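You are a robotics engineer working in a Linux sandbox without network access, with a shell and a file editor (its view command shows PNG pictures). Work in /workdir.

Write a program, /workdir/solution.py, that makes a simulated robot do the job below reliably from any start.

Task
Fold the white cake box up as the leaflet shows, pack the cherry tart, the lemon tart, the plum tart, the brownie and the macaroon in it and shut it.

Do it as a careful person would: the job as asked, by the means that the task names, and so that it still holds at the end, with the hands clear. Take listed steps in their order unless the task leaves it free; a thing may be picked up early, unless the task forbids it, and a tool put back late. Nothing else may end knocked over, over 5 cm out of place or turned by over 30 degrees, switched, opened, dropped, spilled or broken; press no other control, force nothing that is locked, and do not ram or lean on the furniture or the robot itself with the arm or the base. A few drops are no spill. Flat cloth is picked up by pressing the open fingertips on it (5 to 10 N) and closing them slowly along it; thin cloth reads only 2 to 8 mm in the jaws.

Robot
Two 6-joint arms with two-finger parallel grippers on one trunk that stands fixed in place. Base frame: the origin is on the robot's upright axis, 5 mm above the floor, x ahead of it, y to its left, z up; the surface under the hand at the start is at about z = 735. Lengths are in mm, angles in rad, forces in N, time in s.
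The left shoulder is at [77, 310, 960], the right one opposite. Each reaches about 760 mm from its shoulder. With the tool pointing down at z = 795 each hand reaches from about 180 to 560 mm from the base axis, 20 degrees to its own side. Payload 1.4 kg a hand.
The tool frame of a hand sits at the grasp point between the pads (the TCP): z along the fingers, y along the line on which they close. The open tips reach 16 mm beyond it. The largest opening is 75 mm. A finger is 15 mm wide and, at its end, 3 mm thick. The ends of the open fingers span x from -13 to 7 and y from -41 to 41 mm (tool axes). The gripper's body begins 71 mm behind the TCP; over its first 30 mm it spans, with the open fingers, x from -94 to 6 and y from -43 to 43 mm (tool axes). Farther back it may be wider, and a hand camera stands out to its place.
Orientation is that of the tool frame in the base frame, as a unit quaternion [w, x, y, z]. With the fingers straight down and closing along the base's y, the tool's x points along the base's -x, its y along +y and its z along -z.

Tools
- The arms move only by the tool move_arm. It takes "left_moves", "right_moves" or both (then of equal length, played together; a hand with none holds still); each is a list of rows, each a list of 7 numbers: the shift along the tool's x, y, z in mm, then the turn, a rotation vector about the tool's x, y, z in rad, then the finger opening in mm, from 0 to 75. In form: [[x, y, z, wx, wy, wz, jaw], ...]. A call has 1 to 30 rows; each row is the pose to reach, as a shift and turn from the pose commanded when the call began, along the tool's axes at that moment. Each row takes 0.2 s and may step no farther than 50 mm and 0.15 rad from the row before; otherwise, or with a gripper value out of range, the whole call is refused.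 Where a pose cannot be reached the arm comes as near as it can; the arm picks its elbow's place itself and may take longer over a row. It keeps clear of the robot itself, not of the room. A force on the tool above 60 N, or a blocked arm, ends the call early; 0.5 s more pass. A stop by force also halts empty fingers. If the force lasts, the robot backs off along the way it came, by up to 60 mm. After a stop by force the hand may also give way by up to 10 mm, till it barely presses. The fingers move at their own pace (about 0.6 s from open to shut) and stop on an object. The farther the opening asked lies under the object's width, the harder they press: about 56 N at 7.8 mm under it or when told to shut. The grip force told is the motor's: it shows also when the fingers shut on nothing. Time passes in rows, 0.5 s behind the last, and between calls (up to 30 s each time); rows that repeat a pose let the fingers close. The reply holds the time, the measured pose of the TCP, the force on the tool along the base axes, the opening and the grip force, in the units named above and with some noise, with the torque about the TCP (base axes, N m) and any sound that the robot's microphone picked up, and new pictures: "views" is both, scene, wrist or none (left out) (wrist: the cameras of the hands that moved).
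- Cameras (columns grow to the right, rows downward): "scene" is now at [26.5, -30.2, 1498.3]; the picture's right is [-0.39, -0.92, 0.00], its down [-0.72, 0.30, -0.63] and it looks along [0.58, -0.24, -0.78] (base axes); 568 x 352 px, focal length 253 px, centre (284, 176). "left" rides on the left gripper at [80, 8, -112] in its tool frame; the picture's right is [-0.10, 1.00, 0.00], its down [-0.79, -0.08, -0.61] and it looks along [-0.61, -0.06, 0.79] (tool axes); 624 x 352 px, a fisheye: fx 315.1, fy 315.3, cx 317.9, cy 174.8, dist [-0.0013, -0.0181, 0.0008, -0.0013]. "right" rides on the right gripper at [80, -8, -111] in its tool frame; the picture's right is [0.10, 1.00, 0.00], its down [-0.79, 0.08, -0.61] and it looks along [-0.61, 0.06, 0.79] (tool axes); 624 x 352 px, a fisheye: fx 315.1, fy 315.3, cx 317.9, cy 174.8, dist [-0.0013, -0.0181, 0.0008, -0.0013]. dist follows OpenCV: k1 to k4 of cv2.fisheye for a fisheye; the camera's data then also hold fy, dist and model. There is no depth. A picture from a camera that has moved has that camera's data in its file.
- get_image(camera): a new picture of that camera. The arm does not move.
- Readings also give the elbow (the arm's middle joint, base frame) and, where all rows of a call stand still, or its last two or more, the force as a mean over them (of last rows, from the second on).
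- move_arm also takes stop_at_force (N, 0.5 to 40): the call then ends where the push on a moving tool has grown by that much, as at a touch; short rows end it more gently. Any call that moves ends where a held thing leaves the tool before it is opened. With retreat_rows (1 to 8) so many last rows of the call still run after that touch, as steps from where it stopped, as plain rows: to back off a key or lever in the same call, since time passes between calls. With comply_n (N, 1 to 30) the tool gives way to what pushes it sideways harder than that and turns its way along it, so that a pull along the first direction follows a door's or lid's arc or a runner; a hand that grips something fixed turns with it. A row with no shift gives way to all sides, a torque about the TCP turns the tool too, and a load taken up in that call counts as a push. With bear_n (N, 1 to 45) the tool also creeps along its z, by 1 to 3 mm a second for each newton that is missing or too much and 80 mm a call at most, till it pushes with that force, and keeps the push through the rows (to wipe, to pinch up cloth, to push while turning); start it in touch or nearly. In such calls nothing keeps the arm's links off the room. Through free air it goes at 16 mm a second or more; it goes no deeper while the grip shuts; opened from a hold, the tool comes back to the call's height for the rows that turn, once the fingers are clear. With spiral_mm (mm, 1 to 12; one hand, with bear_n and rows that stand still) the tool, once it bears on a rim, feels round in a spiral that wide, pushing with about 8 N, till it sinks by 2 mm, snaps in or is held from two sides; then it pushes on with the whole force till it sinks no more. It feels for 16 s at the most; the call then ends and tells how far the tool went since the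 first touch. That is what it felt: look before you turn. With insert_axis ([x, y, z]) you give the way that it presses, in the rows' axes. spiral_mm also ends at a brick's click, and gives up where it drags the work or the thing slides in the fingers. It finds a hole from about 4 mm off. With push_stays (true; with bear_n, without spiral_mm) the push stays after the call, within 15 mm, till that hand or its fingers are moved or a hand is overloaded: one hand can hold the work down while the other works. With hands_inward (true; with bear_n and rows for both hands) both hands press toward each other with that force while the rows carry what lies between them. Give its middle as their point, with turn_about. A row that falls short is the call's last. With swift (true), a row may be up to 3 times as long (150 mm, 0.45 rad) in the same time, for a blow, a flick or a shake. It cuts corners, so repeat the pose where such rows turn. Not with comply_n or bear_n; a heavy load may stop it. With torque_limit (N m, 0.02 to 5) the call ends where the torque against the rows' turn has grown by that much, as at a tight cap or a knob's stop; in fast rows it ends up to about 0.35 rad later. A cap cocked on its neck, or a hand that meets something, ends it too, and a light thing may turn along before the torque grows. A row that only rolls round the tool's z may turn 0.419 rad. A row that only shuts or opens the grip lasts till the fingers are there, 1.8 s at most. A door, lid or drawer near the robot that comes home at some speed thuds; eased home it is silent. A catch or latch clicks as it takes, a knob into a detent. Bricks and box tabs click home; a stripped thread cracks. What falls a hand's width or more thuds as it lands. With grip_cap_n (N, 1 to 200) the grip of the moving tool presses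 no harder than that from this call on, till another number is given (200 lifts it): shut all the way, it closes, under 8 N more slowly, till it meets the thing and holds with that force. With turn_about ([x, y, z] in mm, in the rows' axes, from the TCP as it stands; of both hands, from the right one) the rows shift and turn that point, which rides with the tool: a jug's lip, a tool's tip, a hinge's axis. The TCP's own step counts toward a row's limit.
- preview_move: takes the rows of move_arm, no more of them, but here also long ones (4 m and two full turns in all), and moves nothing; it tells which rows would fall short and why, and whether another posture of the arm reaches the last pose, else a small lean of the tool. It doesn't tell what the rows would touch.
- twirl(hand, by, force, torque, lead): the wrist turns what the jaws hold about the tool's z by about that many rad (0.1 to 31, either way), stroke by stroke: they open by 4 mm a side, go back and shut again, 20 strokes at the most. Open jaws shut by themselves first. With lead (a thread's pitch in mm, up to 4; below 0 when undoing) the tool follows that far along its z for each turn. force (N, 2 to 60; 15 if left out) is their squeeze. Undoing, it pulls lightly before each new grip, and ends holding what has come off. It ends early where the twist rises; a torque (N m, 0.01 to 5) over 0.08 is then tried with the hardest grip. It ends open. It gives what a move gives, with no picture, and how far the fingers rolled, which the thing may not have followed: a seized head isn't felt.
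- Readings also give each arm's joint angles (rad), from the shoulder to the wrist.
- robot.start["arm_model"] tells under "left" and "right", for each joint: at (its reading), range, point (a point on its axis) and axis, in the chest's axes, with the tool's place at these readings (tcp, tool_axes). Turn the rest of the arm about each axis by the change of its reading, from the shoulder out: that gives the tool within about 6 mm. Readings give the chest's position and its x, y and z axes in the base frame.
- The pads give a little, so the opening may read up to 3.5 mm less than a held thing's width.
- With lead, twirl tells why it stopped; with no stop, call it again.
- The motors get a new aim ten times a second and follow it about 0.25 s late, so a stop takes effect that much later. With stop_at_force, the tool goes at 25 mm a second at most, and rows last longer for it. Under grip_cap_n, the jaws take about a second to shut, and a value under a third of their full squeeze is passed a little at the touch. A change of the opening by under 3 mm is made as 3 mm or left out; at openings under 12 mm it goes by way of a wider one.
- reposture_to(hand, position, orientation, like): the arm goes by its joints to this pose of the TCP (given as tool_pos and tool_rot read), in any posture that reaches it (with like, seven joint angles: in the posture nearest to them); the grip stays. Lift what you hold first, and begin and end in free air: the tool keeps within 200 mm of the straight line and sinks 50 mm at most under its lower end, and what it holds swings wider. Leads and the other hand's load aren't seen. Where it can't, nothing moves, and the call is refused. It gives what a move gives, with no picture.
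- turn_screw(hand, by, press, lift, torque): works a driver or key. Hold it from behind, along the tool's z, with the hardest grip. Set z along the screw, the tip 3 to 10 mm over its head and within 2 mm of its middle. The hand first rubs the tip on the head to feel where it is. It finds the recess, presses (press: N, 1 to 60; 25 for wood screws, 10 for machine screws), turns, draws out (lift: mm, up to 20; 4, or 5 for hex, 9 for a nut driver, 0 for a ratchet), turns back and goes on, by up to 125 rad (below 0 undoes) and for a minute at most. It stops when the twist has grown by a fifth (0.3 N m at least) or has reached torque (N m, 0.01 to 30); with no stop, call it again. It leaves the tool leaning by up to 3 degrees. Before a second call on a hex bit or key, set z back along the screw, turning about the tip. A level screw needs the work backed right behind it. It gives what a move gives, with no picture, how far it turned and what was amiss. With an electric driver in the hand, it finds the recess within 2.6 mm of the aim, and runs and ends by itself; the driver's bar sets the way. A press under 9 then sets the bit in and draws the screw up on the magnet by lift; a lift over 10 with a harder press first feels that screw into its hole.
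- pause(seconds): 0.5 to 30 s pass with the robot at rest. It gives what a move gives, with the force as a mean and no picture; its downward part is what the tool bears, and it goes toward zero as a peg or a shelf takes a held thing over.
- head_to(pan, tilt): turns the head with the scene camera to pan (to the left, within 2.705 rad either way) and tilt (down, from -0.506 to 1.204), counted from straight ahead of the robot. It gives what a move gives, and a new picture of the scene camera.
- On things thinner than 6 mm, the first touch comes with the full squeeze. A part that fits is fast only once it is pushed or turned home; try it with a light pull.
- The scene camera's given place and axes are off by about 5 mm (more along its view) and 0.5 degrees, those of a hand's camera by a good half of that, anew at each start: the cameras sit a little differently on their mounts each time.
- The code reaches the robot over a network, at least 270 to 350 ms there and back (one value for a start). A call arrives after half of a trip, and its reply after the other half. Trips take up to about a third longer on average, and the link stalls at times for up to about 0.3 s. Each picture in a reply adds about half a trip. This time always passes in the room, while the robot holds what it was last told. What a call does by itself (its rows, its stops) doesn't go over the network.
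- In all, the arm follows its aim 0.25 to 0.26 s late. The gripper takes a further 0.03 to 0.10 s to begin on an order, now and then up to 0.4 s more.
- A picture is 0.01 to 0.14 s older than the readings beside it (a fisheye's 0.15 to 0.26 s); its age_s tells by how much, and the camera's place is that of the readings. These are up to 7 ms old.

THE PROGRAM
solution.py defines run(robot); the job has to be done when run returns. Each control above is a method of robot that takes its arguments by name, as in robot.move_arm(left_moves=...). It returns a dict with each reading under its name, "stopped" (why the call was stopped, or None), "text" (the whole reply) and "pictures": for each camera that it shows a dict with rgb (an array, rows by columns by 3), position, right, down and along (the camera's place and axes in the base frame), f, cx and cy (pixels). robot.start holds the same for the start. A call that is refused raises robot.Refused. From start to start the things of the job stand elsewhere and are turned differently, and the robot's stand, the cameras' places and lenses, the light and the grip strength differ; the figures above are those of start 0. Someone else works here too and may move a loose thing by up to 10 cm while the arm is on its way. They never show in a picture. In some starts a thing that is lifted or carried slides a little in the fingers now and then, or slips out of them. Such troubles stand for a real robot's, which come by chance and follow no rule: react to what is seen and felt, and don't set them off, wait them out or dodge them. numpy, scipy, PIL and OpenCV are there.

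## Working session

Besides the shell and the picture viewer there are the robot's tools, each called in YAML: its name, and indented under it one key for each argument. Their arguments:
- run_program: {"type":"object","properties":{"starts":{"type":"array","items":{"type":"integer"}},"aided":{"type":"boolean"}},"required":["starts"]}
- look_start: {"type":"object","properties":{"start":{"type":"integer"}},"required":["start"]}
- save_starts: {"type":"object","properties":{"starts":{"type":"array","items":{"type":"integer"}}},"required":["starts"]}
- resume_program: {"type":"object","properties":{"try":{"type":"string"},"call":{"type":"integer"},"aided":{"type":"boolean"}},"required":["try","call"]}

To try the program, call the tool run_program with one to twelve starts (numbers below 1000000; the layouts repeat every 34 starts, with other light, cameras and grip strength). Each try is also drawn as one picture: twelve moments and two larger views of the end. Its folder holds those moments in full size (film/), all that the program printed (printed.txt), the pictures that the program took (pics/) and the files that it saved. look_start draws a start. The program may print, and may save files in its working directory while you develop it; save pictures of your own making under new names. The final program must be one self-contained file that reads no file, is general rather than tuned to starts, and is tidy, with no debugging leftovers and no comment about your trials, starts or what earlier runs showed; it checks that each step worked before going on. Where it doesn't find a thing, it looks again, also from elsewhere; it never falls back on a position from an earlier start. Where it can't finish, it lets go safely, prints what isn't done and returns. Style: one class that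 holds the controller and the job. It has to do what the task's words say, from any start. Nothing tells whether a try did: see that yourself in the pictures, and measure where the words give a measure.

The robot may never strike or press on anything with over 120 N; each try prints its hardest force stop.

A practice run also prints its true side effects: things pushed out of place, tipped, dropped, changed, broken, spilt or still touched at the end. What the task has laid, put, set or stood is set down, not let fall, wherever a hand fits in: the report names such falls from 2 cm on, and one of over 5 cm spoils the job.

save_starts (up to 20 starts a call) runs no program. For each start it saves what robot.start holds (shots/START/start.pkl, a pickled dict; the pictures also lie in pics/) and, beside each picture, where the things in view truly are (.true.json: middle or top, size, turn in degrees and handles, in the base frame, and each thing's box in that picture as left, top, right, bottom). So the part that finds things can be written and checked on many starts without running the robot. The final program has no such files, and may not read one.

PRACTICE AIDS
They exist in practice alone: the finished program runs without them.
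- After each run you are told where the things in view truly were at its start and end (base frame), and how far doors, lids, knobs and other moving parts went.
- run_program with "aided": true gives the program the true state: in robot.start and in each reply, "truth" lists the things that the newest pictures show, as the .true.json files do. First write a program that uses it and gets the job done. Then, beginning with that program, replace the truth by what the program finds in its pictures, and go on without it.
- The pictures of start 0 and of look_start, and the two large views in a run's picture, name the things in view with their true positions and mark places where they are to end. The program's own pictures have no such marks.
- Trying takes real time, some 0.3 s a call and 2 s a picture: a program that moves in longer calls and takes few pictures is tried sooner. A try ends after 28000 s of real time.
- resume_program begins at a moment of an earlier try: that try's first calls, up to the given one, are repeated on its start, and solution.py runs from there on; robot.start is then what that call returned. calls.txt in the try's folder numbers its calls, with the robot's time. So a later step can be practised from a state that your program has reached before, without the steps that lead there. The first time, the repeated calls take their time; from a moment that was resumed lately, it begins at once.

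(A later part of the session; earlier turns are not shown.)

run_program:
  starts: [141,145,134,140,142,106]
  aided: true

```text
start 141: the program ran to its end; ended at 503 s after 249 calls; force stops 0; side effects: cherry tart broken; plum tart broken; macaroon broken; picture: runs/170_start141/film.png
truly, at the start (base frame, mm): white cake box middle [427.0, -176.0, 751.0], turned -161.0 degrees; cherry tart middle [368.0, 200.0, 773.0], turned 180.0 degrees; white cake box inside top [427.0, -177.0, 753.0], turned -161.0 degrees; lemon tart middle [448.0, 199.0, 773.0], turned -143.0 degrees; plum tart middle [528.0, 198.0, 773.0], turned -106.0 degrees; brownie middle [403.0, 125.0, 774.0], turned -172.0 degrees; macaroon middle [493.0, 124.0, 774.0], turned 180.0 degrees; white cake box right front ear middle [281.0, -111.0, 751.0], turned to 0.0 degrees (shut 90.0, open 0.0); white cake box front wall middle [392.0, -74.0, 751.0], turned to -0.0 degrees (shut 90.0, open 0.0); white cake box wall top middle [384.0, -52.0, 751.0], turned to -0.0 degrees (shut 90.0, open 0.0); white cake box inner wall middle [376.0, -30.0, 751.0], turned to 0.0 degrees (shut 90.0, open 0.0); white cake box right side middle [316.0, -214.0, 751.0], turned to 0.0 degrees (shut 90.0, open 0.0); cooling board middle [448.0, 162.0, 756.0], turned -90.0 degrees; white cake box left front ear middle [502.0, -35.0, 751.0], turned to 0.0 degrees (shut 90.0, open 0.0); white cake box right back ear middle [351.0, -315.0, 751.0], turned to 0.0 degrees (shut 90.0, open 0.0); white cake box left side middle [537.0, -138.0, 751.0], turned to 0.0 degrees (shut 90.0, open 0.0)
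truly, at the end (base frame, mm): white cake box middle [427.0, -176.0, 751.0], turned -161.0 degrees; cherry tart middle [366.0, 199.0, 773.0], turned 176.0 degrees; white cake box inside top [427.0, -177.0, 753.0], turned -161.0 degrees; lemon tart middle [428.0, 180.0, 773.0], turned -144.0 degrees; plum tart middle [528.0, 196.0, 773.0], turned -106.0 degrees; brownie middle [402.0, 126.0, 774.0], turned -172.0 degrees; macaroon middle [493.0, 124.0, 774.0], turned 180.0 degrees; cooling board middle [448.0, 162.0, 756.0], turned -90.0 degrees; white cake box left front ear middle [502.0, -35.0, 751.0], turned to 0.0 degrees (shut 90.0, open 0.0); white cake box inner wall middle [376.0, -30.0, 751.0], turned to 0.0 degrees (shut 90.0, open 0.0); white cake box wall top middle [384.0, -52.0, 751.0], turned to -0.0 degrees (shut 90.0, open 0.0); white cake box front wall middle [392.0, -74.0, 751.0], turned to -0.0 degrees (shut 90.0, open 0.0); white cake box left side middle [537.0, -138.0, 751.0], turned to 0.0 degrees (shut 90.0, open 0.0); white cake box right lid wing middle [394.0, -411.0, 751.0], turned to 0.0 degrees (shut 90.0, open 0.0); white cake box right back ear middle [351.0, -315.0, 751.0], turned to 0.0 degrees (shut 90.0, open 0.0); white cake box right front ear middle [281.0, -111.0, 751.0], turned to 0.0 degrees (shut 90.0, open 0.0)
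truly, parts that move: white cake box right front ear turns from 90 (shut) to 0 (open) degrees: 0 at the start, 0 to 0 on the way, 0 at the end; white cake box front wall turns from 90 (shut) to 0 (open) degrees: -0 at the start, -0 to -0 on the way, -0 at the end; white cake box wall top turns from 90 (shut) to 0 (open) degrees: -0 at the start, -0 to -0 on the way, -0 at the end; white cake box inner wall turns from 90 (shut) to 0 (open) degrees: 0 at the start, 0 to 0 on the way, 0 at the end; white cake box right side turns from 90 (shut) to 0 (open) degrees: 0 at the start, 0 to 0 on the way, 0 at the end; white cake box left front ear turns from 90 (shut) to 0 (open) degrees: 0 at the start, 0 to 0 on the way, 0 at the end; white cake box right back ear turns from 90 (shut) to 0 (open) degrees: 0 at the start, 0 to 0 on the way, 0 at the end; white cake box left side turns from 90 (shut) to 0 (open) degrees: 0 at the start, 0 to 0 on the way, 0 at the end

start 145: the program ran to its end; ended at 488 s after 240 calls; force stops 0; side effects: cherry tart broken; lemon tart broken; plum tart broken; macaroon broken; picture: runs/170_start145/film.png
truly, at the start (base frame, mm): white cake box middle [487.0, -250.0, 750.0], turned 11.0 degrees; cherry tart middle [608.0, 114.0, 771.0], turned -7.0 degrees; white cake box inside top [487.0, -248.0, 752.0], turned 11.0 degrees; lemon tart middle [529.0, 125.0, 771.0], turned 30.0 degrees; plum tart middle [450.0, 135.0, 771.0], turned 67.0 degrees; brownie middle [582.0, 193.0, 773.0], turned 1.0 degrees; macaroon middle [493.0, 204.0, 773.0], turned -7.0 degrees; white cake box left lid wing middle [341.0, -62.0, 750.0], turned to 0.0 degrees (shut 90.0, open 0.0); white cake box left back ear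 middle [352.0, -168.0, 750.0], turned to 0.0 degrees (shut 90.0, open 0.0); white cake box lid middle [447.0, -44.0, 750.0], turned to 0.0 degrees (shut 90.0, open 0.0); white cake box back wall middle [467.0, -145.0, 750.0], turned to -0.0 degrees (shut 90.0, open 0.0); white cake box left side middle [372.0, -272.0, 750.0], turned to -0.0 degrees (shut 90.0, open 0.0); white cake box lid flap middle [428.0, 51.0, 750.0], turned to 0.1 degrees (shut 90.0, open 0.0); white cake box right lid wing middle [552.0, -21.0, 750.0], turned to 0.0 degrees (shut 90.0, open 0.0); white cake box right back ear middle [581.0, -123.0, 750.0], turned to 0.0 degrees (shut 90.0, open 0.0); white cake box left front ear middle [393.0, -379.0, 750.0], turned to -0.0 degrees (shut 90.0, open 0.0)
truly, at the end (base frame, mm): white cake box middle [487.0, -250.0, 750.0], turned 11.0 degrees; cherry tart middle [615.0, 114.0, 771.0], turned -5.0 degrees; white cake box inside top [487.0, -248.0, 752.0], turned 11.0 degrees; lemon tart middle [544.0, 121.0, 771.0], turned 29.0 degrees; plum tart middle [450.0, 136.0, 771.0], turned 64.0 degrees; brownie middle [582.0, 195.0, 773.0], turned 0.0 degrees; macaroon middle [493.0, 204.0, 773.0], turned -7.0 degrees; cooling board middle [533.0, 161.0, 755.0], turned 83.0 degrees; white cake box lid flap middle [428.0, 51.0, 750.0], turned to 0.1 degrees (shut 90.0, open 0.0); white cake box right lid wing middle [552.0, -21.0, 750.0], turned to 0.0 degrees (shut 90.0, open 0.0); white cake box lid middle [447.0, -44.0, 750.0], turned to 0.0 degrees (shut 90.0, open 0.0); white cake box left front ear middle [393.0, -379.0, 750.0], turned to -0.0 degrees (shut 90.0, open 0.0); white cake box left lid wing middle [341.0, -62.0, 750.0], turned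 to 0.0 degrees (shut 90.0, open 0.0); white cake box left side middle [372.0, -272.0, 750.0], turned to -0.0 degrees (shut 90.0, open 0.0); white cake box right back ear middle [581.0, -123.0, 750.0], turned to 0.0 degrees (shut 90.0, open 0.0); white cake box back wall middle [467.0, -145.0, 750.0], turned to -0.0 degrees (shut 90.0, open 0.0)
truly, parts that move: white cake box left lid wing turns from 90 (shut) to 0 (open) degrees: 0 at the start, 0 to 0 on the way, 0 at the end; white cake box left back ear turns from 90 (shut) to 0 (open) degrees: 0 at the start, 0 to 0 on the way, 0 at the end; white cake box lid turns from 90 (shut) to 0 (open) degrees: 0 at the start, 0 to 0 on the way, 0 at the end; white cake box back wall turns from 90 (shut) to 0 (open) degrees: -0 at the start, -0 to -0 on the way, -0 at the end; white cake box left side turns from 90 (shut) to 0 (open) degrees: -0 at the start, -0 to -0 on the way, -0 at the end; white cake box lid flap turns from 90 (shut) to 0 (open) degrees: 0.1 at the start, 0.1 to 0.1 on the way, 0.1 at the end; white cake box right lid wing turns from 90 (shut) to 0 (open) degrees: 0 at the start, 0 to 0 on the way, 0 at the end; white cake box right back ear turns from 90 (shut) to 0 (open) degrees: 0 at the start, 0 to 0 on the way, 0 at the end

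start 134: the program ran to its end; ended at 559 s after 271 calls; force stops 0; side effects: cherry tart broken; macaroon broken; picture: runs/170_start134/film.png
truly, at the start (base frame, mm): white cake box middle [437.0, -155.0, 745.0], turned -154.0 degrees; cherry tart middle [516.0, 118.0, 767.0], turned 8.0 degrees; white cake box inside top [438.0, -157.0, 747.0], turned -154.0 degrees; lemon tart middle [436.0, 108.0, 767.0], turned 45.0 degrees; plum tart middle [357.0, 98.0, 767.0], turned 82.0 degrees; brownie middle [470.0, 187.0, 768.0], turned 16.0 degrees; macaroon middle [381.0, 176.0, 768.0], turned 8.0 degrees; white cake box right front ear middle [284.0, -110.0, 745.0], turned to 0.0 degrees (shut 90.0, open 0.0); cooling board middle [431.0, 144.0, 750.0], turned 98.0 degrees; white cake box front wall middle [389.0, -59.0, 745.0], turned to -0.0 degrees (shut 90.0, open 0.0); white cake box wall top middle [379.0, -38.0, 745.0], turned to -0.0 degrees (shut 90.0, open 0.0); white cake box inner wall middle [368.0, -17.0, 745.0], turned to 0.0 degrees (shut 90.0, open 0.0); white cake box right side middle [332.0, -208.0, 745.0], turned to 0.0 degrees (shut 90.0, open 0.0); white cake box left front ear middle [493.0, -6.0, 745.0], turned to 0.0 degrees (shut 90.0, open 0.0); white cake box right back ear middle [380.0, -303.0, 745.0], turned to 0.0 degrees (shut 90.0, open 0.0); white cake box left side middle [542.0, -103.0, 745.0], turned to 0.0 degrees (shut 90.0, open 0.0)
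truly, at the end (base frame, mm): white cake box middle [437.0, -155.0, 745.0], turned -154.0 degrees; cherry tart middle [514.0, 118.0, 767.0], turned 9.0 degrees; white cake box inside top [438.0, -157.0, 747.0], turned -154.0 degrees; lemon tart middle [435.0, 110.0, 767.0], turned 46.0 degrees; plum tart middle [358.0, 98.0, 767.0], turned 82.0 degrees; brownie middle [468.0, 185.0, 768.0], turned 16.0 degrees; macaroon middle [384.0, 176.0, 768.0], turned 1.0 degrees; cooling board middle [431.0, 145.0, 750.0], turned 98.0 degrees; white cake box inner wall middle [368.0, -17.0, 745.0], turned to 0.0 degrees (shut 90.0, open 0.0); white cake box wall top middle [379.0, -38.0, 745.0], turned to -0.0 degrees (shut 90.0, open 0.0); white cake box left front ear middle [493.0, -6.0, 745.0], turned to 0.0 degrees (shut 90.0, open 0.0); white cake box front wall middle [389.0, -59.0, 745.0], turned to -0.0 degrees (shut 90.0, open 0.0); white cake box right front ear middle [284.0, -110.0, 745.0], turned to 0.0 degrees (shut 90.0, open 0.0); white cake box right lid wing middle [435.0, -393.0, 745.0], turned to 0.0 degrees (shut 90.0, open 0.0); white cake box right back ear middle [380.0, -303.0, 745.0], turned to 0.0 degrees (shut 90.0, open 0.0); white cake box left side middle [542.0, -103.0, 745.0], turned to 0.0 degrees (shut 90.0, open 0.0)
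truly, parts that move: white cake box right front ear turns from 90 (shut) to 0 (open) degrees: 0 at the start, 0 to 0 on the way, 0 at the end; white cake box front wall turns from 90 (shut) to 0 (open) degrees: -0 at the start, -0 to -0 on the way, -0 at the end; white cake box wall top turns from 90 (shut) to 0 (open) degrees: -0 at the start, -0 to -0 on the way, -0 at the end; white cake box inner wall turns from 90 (shut) to 0 (open) degrees: 0 at the start, 0 to 0 on the way, 0 at the end; white cake box right side turns from 90 (shut) to 0 (open) degrees: 0 at the start, 0 to 0 on the way, 0 at the end; white cake box left front ear turns from 90 (shut) to 0 (open) degrees: 0 at the start, 0 to 0 on the way, 0 at the end; white cake box right back ear turns from 90 (shut) to 0 (open) degrees: 0 at the start, 0 to 0 on the way, 0 at the end; white cake box left side turns from 90 (shut) to 0 (open) degrees: 0 at the start, 0 to 0 on the way, 0 at the end

start 140: the program ran to its end; ended at 338 s after 158 calls; force stops 0; side effects: brownie broken; picture: runs/170_start140/film.png
truly, at the start (base frame, mm): white cake box middle [488.0, -15.0, 742.0], turned 171.0 degrees; cherry tart middle [450.0, 364.0, 763.0], turned 177.0 degrees; white cake box inside top [488.0, -17.0, 743.0], turned 171.0 degrees; lemon tart middle [530.0, 359.0, 763.0], turned -146.0 degrees; plum tart middle [609.0, 355.0, 763.0], turned -109.0 degrees; brownie middle [481.0, 288.0, 764.0], turned -175.0 degrees; macaroon middle [571.0, 282.0, 765.0], turned 177.0 degrees; white cake box right side middle [372.0, 4.0, 742.0], turned to 0.0 degrees (shut 90.0, open 0.0); white cake box right back ear middle [355.0, -102.0, 742.0], turned to 0.0 degrees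 (shut 90.0, open 0.0); white cake box right front ear middle [390.0, 111.0, 742.0], turned to 0.0 degrees (shut 90.0, open 0.0); cooling board middle [528.0, 322.0, 746.0], turned -93.0 degrees; white cake box right lid wing middle [348.0, -207.0, 742.0], turned to 0.0 degrees (shut 90.0, open 0.0); white cake box back wall middle [471.0, -121.0, 742.0], turned to -0.0 degrees (shut 90.0, open 0.0); white cake box inner wall middle [513.0, 137.0, 742.0], turned to 0.0 degrees (shut 90.0, open 0.0); white cake box front wall middle [505.0, 91.0, 742.0], turned to -0.0 degrees (shut 90.0, open 0.0); white cake box wall top middle [509.0, 114.0, 742.0], turned to -0.0 degrees (shut 90.0, open 0.0)
truly, at the end (base frame, mm): white cake box middle [488.0, -15.0, 742.0], turned 171.0 degrees; cherry tart middle [447.0, 366.0, 763.0], turned 179.0 degrees; white cake box inside top [488.0, -17.0, 743.0], turned 171.0 degrees; lemon tart middle [529.0, 361.0, 763.0], turned -147.0 degrees; plum tart middle [610.0, 355.0, 763.0], turned -109.0 degrees; brownie middle [486.0, 289.0, 764.0], turned -176.0 degrees; macaroon middle [570.0, 285.0, 765.0], turned 177.0 degrees; cooling board middle [528.0, 322.0, 746.0], turned -93.0 degrees; white cake box inner wall middle [513.0, 137.0, 742.0], turned to 0.0 degrees (shut 90.0, open 0.0); white cake box wall top middle [509.0, 114.0, 742.0], turned to -0.0 degrees (shut 90.0, open 0.0); white cake box front wall middle [505.0, 91.0, 742.0], turned to -0.0 degrees (shut 90.0, open 0.0); white cake box left front ear middle [621.0, 74.0, 742.0], turned to 0.0 degrees (shut 90.0, open 0.0); white cake box right front ear middle [390.0, 111.0, 742.0], turned to 0.0 degrees (shut 90.0, open 0.0); white cake box left side middle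 [604.0, -34.0, 742.0], turned to 0.0 degrees (shut 90.0, open 0.0); white cake box right side middle [372.0, 4.0, 742.0], turned to 0.0 degrees (shut 90.0, open 0.0); box leaflet middle [766.0, -8.0, 873.0], turned -81.0 degrees
truly, parts that move: white cake box right side turns from 90 (shut) to 0 (open) degrees: 0 at the start, 0 to 0 on the way, 0 at the end; white cake box right back ear turns from 90 (shut) to 0 (open) degrees: 0 at the start, 0 to 0 on the way, 0 at the end; white cake box right front ear turns from 90 (shut) to 0 (open) degrees: 0 at the start, 0 to 0 on the way, 0 at the end; white cake box right lid wing turns from 90 (shut) to 0 (open) degrees: 0 at the start, 0 to 0 on the way, 0 at the end; white cake box back wall turns from 90 (shut) to 0 (open) degrees: -0 at the start, -0 to -0 on the way, -0 at the end; white cake box inner wall turns from 90 (shut) to 0 (open) degrees: 0 at the start, 0 to 0 on the way, 0 at the end; white cake box front wall turns from 90 (shut) to 0 (open) degrees: -0 at the start, -0 to -0 on the way, -0 at the end; white cake box wall top turns from 90 (shut) to 0 (open) degrees: -0 at the start, -0 to -0 on the way, -0 at the end

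start 142: the program ran to its end; ended at 305 s after 133 calls; force stops 0; side effects: brownie broken; picture: runs/170_start142/film.png
truly, at the start (base frame, mm): white cake box middle [469.0, -120.0, 745.0], turned -170.0 degrees; cherry tart middle [451.0, 229.0, 767.0], turned -153.0 degrees; white cake box inside top [469.0, -121.0, 747.0], turned -170.0 degrees; lemon tart middle [523.0, 265.0, 767.0], turned -116.0 degrees; plum tart middle [594.0, 300.0, 767.0], turned -79.0 degrees; brownie middle [516.0, 178.0, 768.0], turned -145.0 degrees; macaroon middle [597.0, 218.0, 768.0], turned -153.0 degrees; white cake box right front ear middle [335.0, -33.0, 745.0], turned to 0.0 degrees (shut 90.0, open 0.0); white cake box right side middle [354.0, -140.0, 745.0], turned to 0.0 degrees (shut 90.0, open 0.0); white cake box front wall middle [450.0, -14.0, 745.0], turned to -0.0 degrees (shut 90.0, open 0.0); white cake box wall top middle [446.0, 10.0, 745.0], turned to -0.0 degrees (shut 90.0, open 0.0); white cake box inner wall middle [442.0, 33.0, 745.0], turned to 0.0 degrees (shut 90.0, open 0.0); cooling board middle [539.0, 232.0, 750.0], turned -63.0 degrees; white cake box right back ear middle [373.0, -245.0, 745.0], turned to 0.0 degrees (shut 90.0, open 0.0); white cake box back wall middle [488.0, -225.0, 745.0], turned to -0.0 degrees (shut 90.0, open 0.0); white cake box left front ear middle [565.0, 8.0, 745.0], turned to 0.0 degrees (shut 90.0, open 0.0)
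truly, at the end (base frame, mm): white cake box middle [469.0, -120.0, 745.0], turned -170.0 degrees; cherry tart middle [451.0, 231.0, 767.0], turned -154.0 degrees; white cake box inside top [469.0, -121.0, 747.0], turned -170.0 degrees; lemon tart middle [522.0, 266.0, 767.0], turned -116.0 degrees; plum tart middle [595.0, 302.0, 767.0], turned -80.0 degrees; brownie middle [512.0, 181.0, 768.0], turned -144.0 degrees; macaroon middle [600.0, 218.0, 768.0], turned -153.0 degrees; cooling board middle [539.0, 232.0, 750.0], turned -63.0 degrees; white cake box left front ear middle [565.0, 8.0, 745.0], turned to 0.0 degrees (shut 90.0, open 0.0); white cake box inner wall middle [442.0, 33.0, 745.0], turned to 0.0 degrees (shut 90.0, open 0.0); white cake box wall top middle [446.0, 10.0, 745.0], turned to -0.0 degrees (shut 90.0, open 0.0); white cake box front wall middle [450.0, -14.0, 745.0], turned to -0.0 degrees (shut 90.0, open 0.0); white cake box right lid wing middle [400.0, -347.0, 745.0], turned to 0.0 degrees (shut 90.0, open 0.0); white cake box left side middle [584.0, -99.0, 745.0], turned to 0.0 degrees (shut 90.0, open 0.0); box leaflet middle [785.0, -77.0, 877.0], turned -94.0 degrees; white cake box right front ear middle [335.0, -33.0, 745.0], turned to 0.0 degrees (shut 90.0, open 0.0)
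truly, parts that move: white cake box right front ear turns from 90 (shut) to 0 (open) degrees: 0 at the start, 0 to 0 on the way, 0 at the end; white cake box right side turns from 90 (shut) to 0 (open) degrees: 0 at the start, 0 to 0 on the way, 0 at the end; white cake box front wall turns from 90 (shut) to 0 (open) degrees: -0 at the start, -0 to -0 on the way, -0 at the end; white cake box wall top turns from 90 (shut) to 0 (open) degrees: -0 at the start, -0 to -0 on the way, -0 at the end; white cake box inner wall turns from 90 (shut) to 0 (open) degrees: 0 at the start, 0 to 0 on the way, 0 at the end; white cake box right back ear turns from 90 (shut) to 0 (open) degrees: 0 at the start, 0 to 0 on the way, 0 at the end; white cake box back wall turns from 90 (shut) to 0 (open) degrees: -0 at the start, -0 to -0 on the way, -0 at the end; white cake box left front ear turns from 90 (shut) to 0 (open) degrees: 0 at the start, 0 to 0 on the way, 0 at the end

start 106: the program ran to its end; ended at 423 s after 224 calls; force stops 0; side effects: cherry tart broken; plum tart broken; picture: runs/170_start106/film.png
truly, at the start (base frame, mm): white cake box middle [488.0, -15.0, 742.0], turned 171.0 degrees; cherry tart middle [450.0, 364.0, 763.0], turned 177.0 degrees; white cake box inside top [488.0, -17.0, 743.0], turned 171.0 degrees; lemon tart middle [530.0, 359.0, 763.0], turned -146.0 degrees; plum tart middle [609.0, 355.0, 763.0], turned -109.0 degrees; brownie middle [481.0, 288.0, 764.0], turned -175.0 degrees; macaroon middle [571.0, 282.0, 765.0], turned 177.0 degrees; white cake box right side middle [372.0, 4.0, 742.0], turned to 0.0 degrees (shut 90.0, open 0.0); white cake box right back ear middle [355.0, -102.0, 742.0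], turned to 0.0 degrees (shut 90.0, open 0.0); white cake box right front ear middle [390.0, 111.0, 742.0], turned to 0.0 degrees (shut 90.0, open 0.0); white cake box right lid wing middle [348.0, -207.0, 742.0], turned to 0.0 degrees (shut 90.0, open 0.0); white cake box back wall middle [471.0, -121.0, 742.0], turned to -0.0 degrees (shut 90.0, open 0.0); white cake box front wall middle [505.0, 91.0, 742.0], turned to -0.0 degrees (shut 90.0, open 0.0); white cake box wall top middle [509.0, 114.0, 742.0], turned to -0.0 degrees (shut 90.0, open 0.0); white cake box inner wall middle [513.0, 137.0, 742.0], turned to 0.0 degrees (shut 90.0, open 0.0); white cake box lid middle [454.0, -222.0, 742.0], turned to 0.0 degrees (shut 90.0, open 0.0)
truly, at the end (base frame, mm): white cake box middle [488.0, -15.0, 742.0], turned 171.0 degrees; cherry tart middle [452.0, 367.0, 763.0], turned -178.0 degrees; white cake box inside top [488.0, -17.0, 743.0], turned 171.0 degrees; lemon tart middle [531.0, 361.0, 763.0], turned -146.0 degrees; plum tart middle [601.0, 328.0, 763.0], turned -101.0 degrees; brownie middle [484.0, 290.0, 764.0], turned -175.0 degrees; macaroon middle [567.0, 280.0, 765.0], turned 176.0 degrees; cooling board middle [528.0, 322.0, 746.0], turned -93.0 degrees; white cake box inner wall middle [513.0, 137.0, 742.0], turned to 0.0 degrees (shut 90.0, open 0.0); white cake box wall top middle [509.0, 114.0, 742.0], turned to -0.0 degrees (shut 90.0, open 0.0); white cake box front wall middle [505.0, 91.0, 742.0], turned to -0.0 degrees (shut 90.0, open 0.0); white cake box left front ear middle [621.0, 74.0, 742.0], turned to 0.0 degrees (shut 90.0, open 0.0); white cake box right front ear middle [390.0, 111.0, 742.0], turned to 0.0 degrees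 (shut 90.0, open 0.0); white cake box left side middle [604.0, -34.0, 742.0], turned to 0.0 degrees (shut 90.0, open 0.0); white cake box right side middle [372.0, 4.0, 742.0], turned to 0.0 degrees (shut 90.0, open 0.0); box leaflet middle [766.0, -8.0, 873.0], turned -81.0 degrees
truly, parts that move: white cake box right side turns from 90 (shut) to 0 (open) degrees: 0 at the start, 0 to 0 on the way, 0 at the end; white cake box right back ear turns from 90 (shut) to 0 (open) degrees: 0 at the start, 0 to 0 on the way, 0 at the end; white cake box right front ear turns from 90 (shut) to 0 (open) degrees: 0 at the start, 0 to 0 on the way, 0 at the end; white cake box right lid wing turns from 90 (shut) to 0 (open) degrees: 0 at the start, 0 to 0 on the way, 0 at the end; white cake box back wall turns from 90 (shut) to 0 (open) degrees: -0 at the start, -0 to -0 on the way, -0 at the end; white cake box front wall turns from 90 (shut) to 0 (open) degrees: -0 at the start, -0 to -0 on the way, -0 at the end; white cake box wall top turns from 90 (shut) to 0 (open) degrees: -0 at the start, -0 to -0 on the way, -0 at the end; white cake box inner wall turns from 90 (shut) to 0 (open) degrees: 0 at the start, 0 to 0 on the way, 0 at the end
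```

```bash
cd /workdir/runs; for s in 141 140 142; do echo == $s; grep -E "@|FAIL" 170_start$s/notes.txt | sed 's/^ *[0-9]* //; s/@ //' | cut -c1-210; done
```

```text
== 141
cher 45.0+0.1:0.3 44.0+0.2:0.2 43.0-0.4:0.9* 42.0-0.3:0.6* 41.0-0.1:0.9* 40.0-0.2:0.1* 39.0-1.2:1.1* 38.0-0.2:0.8 37.0+0.0:1.3* 36.0+0.1:1.2 35.0-1.4:1.2* up 33.6:1.1 33.6:1.1
cher 44.7-0.2:0.1 43.7-0.3:0.0 42.7-0.1:0.0 41.7-0.3:0.2 40.7-0.1:1.2 39.7+0.1:1.4 38.7-1.7:0.6* 37.7-1.3:1.4* up 36.4:1.3 36.4:0.7
cher 44.3+0.2:0.1 43.3+0.1:0.2 42.3+0.3:0.0 41.3+0.1:0.1 40.3+0.3:0.6 39.3-1.8:0.9 38.3-1.9:1.0* 37.3-0.3:1.0* up 37.0:1.0 37.0:0.9
lemo 46.0-0.1:0.1 42.9-0.9:0.6* 39.8-0.6:0.6* 36.7-0.3:1.8* up 36.4:1.6 36.4:1.2
lemo 45.0-0.5:0.5 41.9-1.3:0.8* 38.8-1.0:0.8 35.7-0.4:1.9* up 35.3:2.6 35.3:2.2
lemo 43.9-1.3:33.7 up 44.0:0.0 44.0:0.5
plum 45.0-1.0:0.5 44.0-0.9:0.4 43.0-1.3:0.1 42.0-1.4:0.4* 41.0-1.8:0.6* 40.0+0.0:0.8* 39.0+0.5:0.5 38.0-1.3:0.7 37.0-0.3:0.1* 36.0-0.7:0.7* 35.0+0.0:0.4* 34.0-0.1:1.2* 33.0-0.5:0.1* up 32.5:1.2 32.5:0.4
plum 44.7-0.2:0.0 43.7+0.8:0.0 42.7+1.8:0.1 41.7-0.3:0.2 40.7+1.6:0.2 39.7-0.2:0.1 38.7+1.6:0.0 37.7-0.2:0.1 36.7+1.7:0.1 35.7+1.8:0.0 34.7-0.3:0.5* 33.7-1.5:0.6 32.7-0.5:0.8* up 32.2:0.7 32.2:0.5
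plum 44.3+0.8:0.2 43.3-1.0:0.2 42.3-1.1:0.0 41.3-1.0:0.0 40.3+0.9:0.1 39.3-1.2:0.0 38.3-0.8:0.0 37.3+1.3:0.0 36.3-0.7:0.3 35.3-0.0:0.0 34.3-0.7:0.1 33.3-1.1:1.0* 32.3+0.5:0.1* up 31.9:0.1 31.9:0.3
brow 39.0+0.5:2.9 up 39.5:3.0
FAIL a move ended early (stopped in row 4 (left hand): the held thing left the tool; the commanded pose is now the  ['move:488']
maca 41.0-0.1:0.1 40.5+0.4:0.1 40.0+0.0:1.0 39.5-0.3:0.8 39.0-0.4:0.1 38.5+0.1:0.0 38.0-0.5:0.2 37.5+0.0:0.1 37.0-0.3:0.0 36.5+0.2:0.1 36.0-0.4:0.1 35.5+0.1:0.0 35.0-0.3:0.9 34.5+0.2:0.4 34.0-0.1:1.5 33.5-1.0:5
maca 40.8-0.5:0.2 40.3-0.0:0.1 39.8-0.3:0.0 39.3+0.2:0.0 38.8-0.4:0.0 38.3+0.1:0.0 37.8-0.3:0.0 37.3+0.2:0.1 36.8-0.4:0.1 36.3+0.1:0.1 35.8-0.5:0.0 35.3-0.0:0.0 34.8-0.4:0.7 34.3+0.4:0.8 33.8+0.1:1.4 33.3-0.0:2
maca 40.7-0.4:0.1 40.2+0.1:0.1 39.7-0.5:0.0 39.2+0.0:0.1 38.7-0.3:0.0 38.2+0.2:0.0 37.7-0.5:0.1 37.2+0.0:0.0 36.7-0.3:0.1 36.2+0.2:0.0 35.7-0.4:0.1 35.2+0.1:0.0 34.7-0.3:0.5 34.2+0.0:0.1 33.7-0.4:0.0 33.2+0.1:0
== 140
cher 45.0+0.1:0.2 44.0+0.4:1.5 43.0-1.2:2.2* up 41.8:2.7 41.8:3.0
cher 44.7+0.1:0.7 43.7+0.3:1.5 42.7-0.9:2.7* up 41.8:3.2 41.8:2.3
cher 44.3-1.8:2.2 up 42.5:2.1 42.5:2.0
lemo 46.0-0.1:0.0 42.9-0.7:2.4* up 42.2:2.6 42.2:2.4
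lemo 45.0+0.1:0.5 41.9-1.9:4.1* 38.8-0.3:6.7 up 38.5:6.6 38.5:7.1
lemo 43.9-0.2:0.5* 40.8-1.2:4.5 up 39.6:4.8 39.6:4.8
plum 45.0+1.2:0.2 44.0+0.0:1.7* 43.0-0.8:2.5 up 42.2:2.7 42.2:2.5
plum 44.7-0.3:1.0* 43.7-0.8:2.0 up 42.9:1.6 42.9:2.0
plum 44.3-1.4:2.0 up 42.9:1.8 42.9:1.9
brow 39.0+0.2:0.0 38.0+1.2:0.7 37.0-1.1:1.2 36.0-0.1:1.5 35.0+0.5:0.0* 34.0+0.0:0.9 33.0-1.6:1.6 up 31.4:0.6 31.4:1.1
brow 38.7-0.2:0.0 37.7-0.3:0.1 36.7-0.4:0.0 35.7-0.2:1.6 up 35.5:0.8 35.5:0.6
brow 38.3+0.2:0.1 37.3+0.1:0.0 36.3-0.0:0.0 35.3+0.2:0.5 34.3-1.7:0.0 33.3-1.1:0.4 32.3-0.9:1.0 31.3-2.1:2.1* 30.3-1.4:1.9 up 28.9:1.2 28.9:0.9
maca 41.0+0.1:0.7 40.5+0.2:0.1 40.0+0.0:0.9 39.5+0.5:0.1 39.0+0.2:1.6 up 39.2:0.7 39.2:1.7
maca 40.8+0.3:0.1 40.3-0.3:0.1 39.8+0.2:0.0 39.3-0.1:0.7 38.8-1.4:5.6 up 37.4:5.7 37.7:5.9
maca 40.7+0.0:0.0 40.2+0.5:0.1 39.7-0.1:0.0 39.2-1.5:5.3 up 37.7:5.7 37.7:5.2
== 142
cher 45.0-0.1:1.5 44.0-1.1:5.6* up 42.9:5.5 42.9:5.7
cher 44.7-1.1:5.1 up 43.6:5.0 43.6:4.9
cher 44.3-1.1:4.6* up 43.2:5.1 43.2:5.1
lemo 46.0+0.2:0.4 42.9-1.3:8.5 up 41.6:8.6 41.6:9.1
lemo 45.0-0.1:1.5 41.9-1.0:11.1 up 40.9:10.6 40.9:10.7
lemo 43.9-0.7:4.5 up 43.2:4.8 43.2:4.9
plum 45.0+0.9:0.1 44.0+1.9:0.1 43.0+0.6:3.8 up 43.6:3.3 43.6:3.5
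plum 44.7-0.1:1.4 43.7-0.1:3.7* up 43.6:3.4 43.6:3.6
plum 44.3-0.4:2.4 up 43.9:2.3 43.9:1.9
brow 39.0+0.3:1.5 38.0-1.0:2.7 up 37.0:2.3 37.0:1.3
brow 38.7-0.4:0.0 37.7-0.4:0.9 36.7-0.1:1.6 up 36.6:1.9 36.6:1.8
brow 38.3+0.3:0.1 37.3-0.3:0.0 36.3-0.3:0.9 35.3+1.0:0.1 34.3+0.3:0.0 33.3-0.0:0.1 32.3-0.0:0.1 31.3+0.4:0.1 30.3+1.1:0.2 29.3+0.4:0.1 28.3+0.4:0.3 up 28.4:0.2 28.4:0.0
maca 41.0+0.6:0.0 40.5+0.1:0.7 40.0-0.1:2.0 up 39.9:2.2 39.9:1.5
maca 40.8+0.1:0.0 40.3-0.4:0.7 39.8+0.5:0.7 39.3-0.0:2.2 up 39.3:2.3 39.3:2.6
maca 40.7+0.2:0.1 40.2-0.3:0.6 39.7+0.2:0.3 39.2+0.1:2.0 up 39.3:1.8 39.3:1.7
```

```bash
cd /workdir/runs; for s in 145 134 106; do echo == $s; grep -E "@ (lemo|brow)|FAIL" 170_start$s/notes.txt | sed 's/^ *[0-9]* //; s/@ //' | cut -c1-150; done; python - <<'EOF'
import re,glob,numpy as np
for kind in ('cher','lemo','plum','brow','maca'):
    v=[];
    for f in glob.glob('170_*/notes.txt'):
        for l in open(f):
            if '@ '+kind in l: v+=[(float(b),float(c)) for a,b,c in re.findall(r'(\d+\.\d)([+-]\d+\.\d):(\d+\.\d)',l)]
    v=np.array(v); c=v[v[:,1]>.35,0]; print(kind,len(c),np.percentile(c,[0,2,10,25,50,75,90,100]).round(1),'free',np.percentile(v[v[:,1]<.25,0],[0,10,50,90,100]).round(1))
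EOF
```

```text
== 145
lemo 46.0-0.4:0.2 42.9+0.1:0.5 39.8+0.2:0.4 36.7+0.4:1.0 33.6+0.4:0.0 up 33.5:0.4 33.5:0.0
lemo 45.0+0.4:0.1 41.9-0.5:0.0 38.8-0.4:0.0 35.7-0.3:0.0 32.6-1.8:1.7* up 32.7:0.4 32.7:0.0
lemo 43.9-0.2:0.1 40.8-0.1:0.0 37.7-0.0:0.1 34.6+0.1:0.0 up 34.7:0.1 34.7:0.1
brow 39.0+0.1:1.0 38.0-0.9:3.9* up 37.1:3.3 37.1:2.9
brow 38.7-1.5:3.0 up 37.2:3.2 37.2:3.0
brow 38.3-0.0:1.6 up 38.2:2.0 38.2:1.2
== 134
lemo 46.0-0.2:0.5 42.9+0.0:0.6* 39.8-0.4:2.8* up 39.4:2.1 39.4:2.4
lemo 45.0+0.3:0.5 41.9-0.3:1.7* 38.8+0.1:2.8 up 38.9:2.6 38.9:2.4
lemo 43.9+0.1:0.1* 40.8-0.3:1.7* up 40.5:2.4 40.5:2.4
brow 39.0-0.1:1.1 38.0+0.1:0.8 37.0+0.2:0.9 36.0-0.4:0.3 35.0+0.0:0.7 34.0+0.1:0.6 33.0+0.2:1.2 32.0+0.3:1.0 31.0-1.5:1.9* up 29.5:2.3 29.5:2.0
brow 38.7-0.2:0.1 37.7-0.1:0.1 36.7-0.2:0.4 35.7-0.5:0.2 34.7-0.4:0.7 33.7+0.0:0.7 32.7+0.1:0.1* 31.7-0.5:0.2* 30.7-1.0:1.2* 29.7-0.9:1.6* up 28.8:2.1
brow 38.3-0.2:0.0 37.3-0.3:0.5 36.3-0.2:0.5 35.3-0.1:1.7 up 35.4:2.0
FAIL a move ended early (stopped in row 2 (left hand): the held thing left the tool; the commanded pose is now the  ['move:488']
== 106
lemo 46.0+0.1:0.0 42.9-0.7:4.2* 39.8-1.4:1.8* 36.7-0.9:2.9* up 35.8:2.5 35.8:2.2
lemo 45.0-0.1:0.7 41.9-1.1:0.7* 38.8-0.6:1.2* 35.7-0.2:2.8* up 35.5:2.6 35.5:2.5
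lemo 43.9-0.2:0.1 40.8-1.0:0.8* 37.7-0.5:1.6* 34.6-0.8:4.1* up 33.8:3.8 33.8:3.8
brow 39.0-0.4:0.3 38.0-0.1:0.8 37.0+0.2:1.6 up 37.2:1.5 37.2:1.1
brow 38.7-1.7:1.5 37.7-1.7:1.6 up 36.0:1.8 36.0:2.4
brow 38.3-0.1:0.6 37.3-0.1:1.0* up 37.2:1.5 37.2:1.6
cher 83 [-6.9 -3.2 -1.9 -1.4 -0.3  0.1  0.3  1.1] free [-1.1 -0.3  0.   0.4  1.3]
lemo 40 [-1.9 -1.8 -1.3 -1.  -0.5 -0.2  0.1  0.4] free [-0.5 -0.4 -0.1  0.3  0.4]
plum 69 [-2.6 -2.  -1.7 -1.4 -0.7 -0.1  0.1  0.6] free [-1.3 -1.   0.1  1.6  1.9]
brow 43 [-2.1 -1.8 -1.5 -1.  -0.1  0.   0.2  1.2] free [-1.7 -0.5  0.   0.5  1.1]
maca 42 [-1.6 -1.5 -1.4 -0.4 -0.2  0.1  0.2  0.5] free [-0.5 -0.4  0.   0.4  0.6]
```

```bash
cd /workdir/dev; cat > e_grip3.py <<'EOF'
def jaws(s,h,seq,cap):
    s.goal[h]=s.goal[h]._replace(jaw=float(seq[-1]))
    r=s.call('move_arm',grip_cap_n=cap,**{h+'_moves':[[0.]*6+[float(j)] for j in seq]})
    t=f"{seq[-1]:.1f}{r[h+'_gripper_width']-seq[-1]:+.1f}:{r[h+'_grasp_force']:.1f}"
    if r['stopped']:
        way=s.goal[h]; s.note_halt(HANDS); r=s.move(**{h:[way]}); t+=f"*{r[h+'_grasp_force']:.1f}"
    return t
def exp(s):
    s.survey(); s.draw_board()
    s.berth=lambda hand,kind: np.r_[400,60*(1 if hand=='left' else -1),s.x[2]+50]
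    s.set_jaws=lambda *a: None; s.holds=lambda *a: True
    plan={'cherry tart':(46,4),'lemon tart':(44.5,4),'plum tart':(45.2,4),'brownie':(38.5,3)}
    for kind,(first,count) in plan.items():
        out=[]
        try:
            h,start,end=s.take(kind); W=PASTRIES[kind].width; at=partial(s.gripping,start); home=s.goal[h]
            c0=np.array(s.truth[kind]['centre']); T0=s.tool(h)
            def rel(): return ','.join(f'{v:.0f}' for v in (apply(inverse(s.tool(h)),s.truth[kind]['centre'])-apply(inverse(T0),c0))[[0,2]])
            jaws(s,h,[first+3.5]*6,2.5)
            for j in first-3.1*np.arange(count):
                out.append(jaws(s,h,[j]*4,200))
                if s.reading[h+'_grasp_force']>1.4: break
            r=s.move(**{h:[at(45,j)]},speed=110,hold=1,slips=0,views='wrist'); out.append(f"up {r[h+'_gripper_width']}:{r[h+'_grasp_force']} ({rel()})")
            side=at(45,j); side=side._replace(pose=pose(p=[-60,-60,0])@side.pose)
            r=s.move(**{h:[side,at(45,j)]},speed=110,hold=1,slips=0,views='wrist'); out.append(f"{r[h+'_grasp_force']} ({rel()})")
            s.move(**{h:[at(10,j),at(-2,j)._replace(speed=25)]},speed=80,hold=1)
            s.move(**{h:[at(0,W+12)]*6+[at(52,70)]},speed=80)
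            s.say('@',kind[:4],*out)
        except Trouble as t: s.say('@',kind[:4],*out,'LOST'); s.failed('x',t)
EOF
cd ..; dev/mk.sh dev/e_grip3.py
```

```text
(no output)
```

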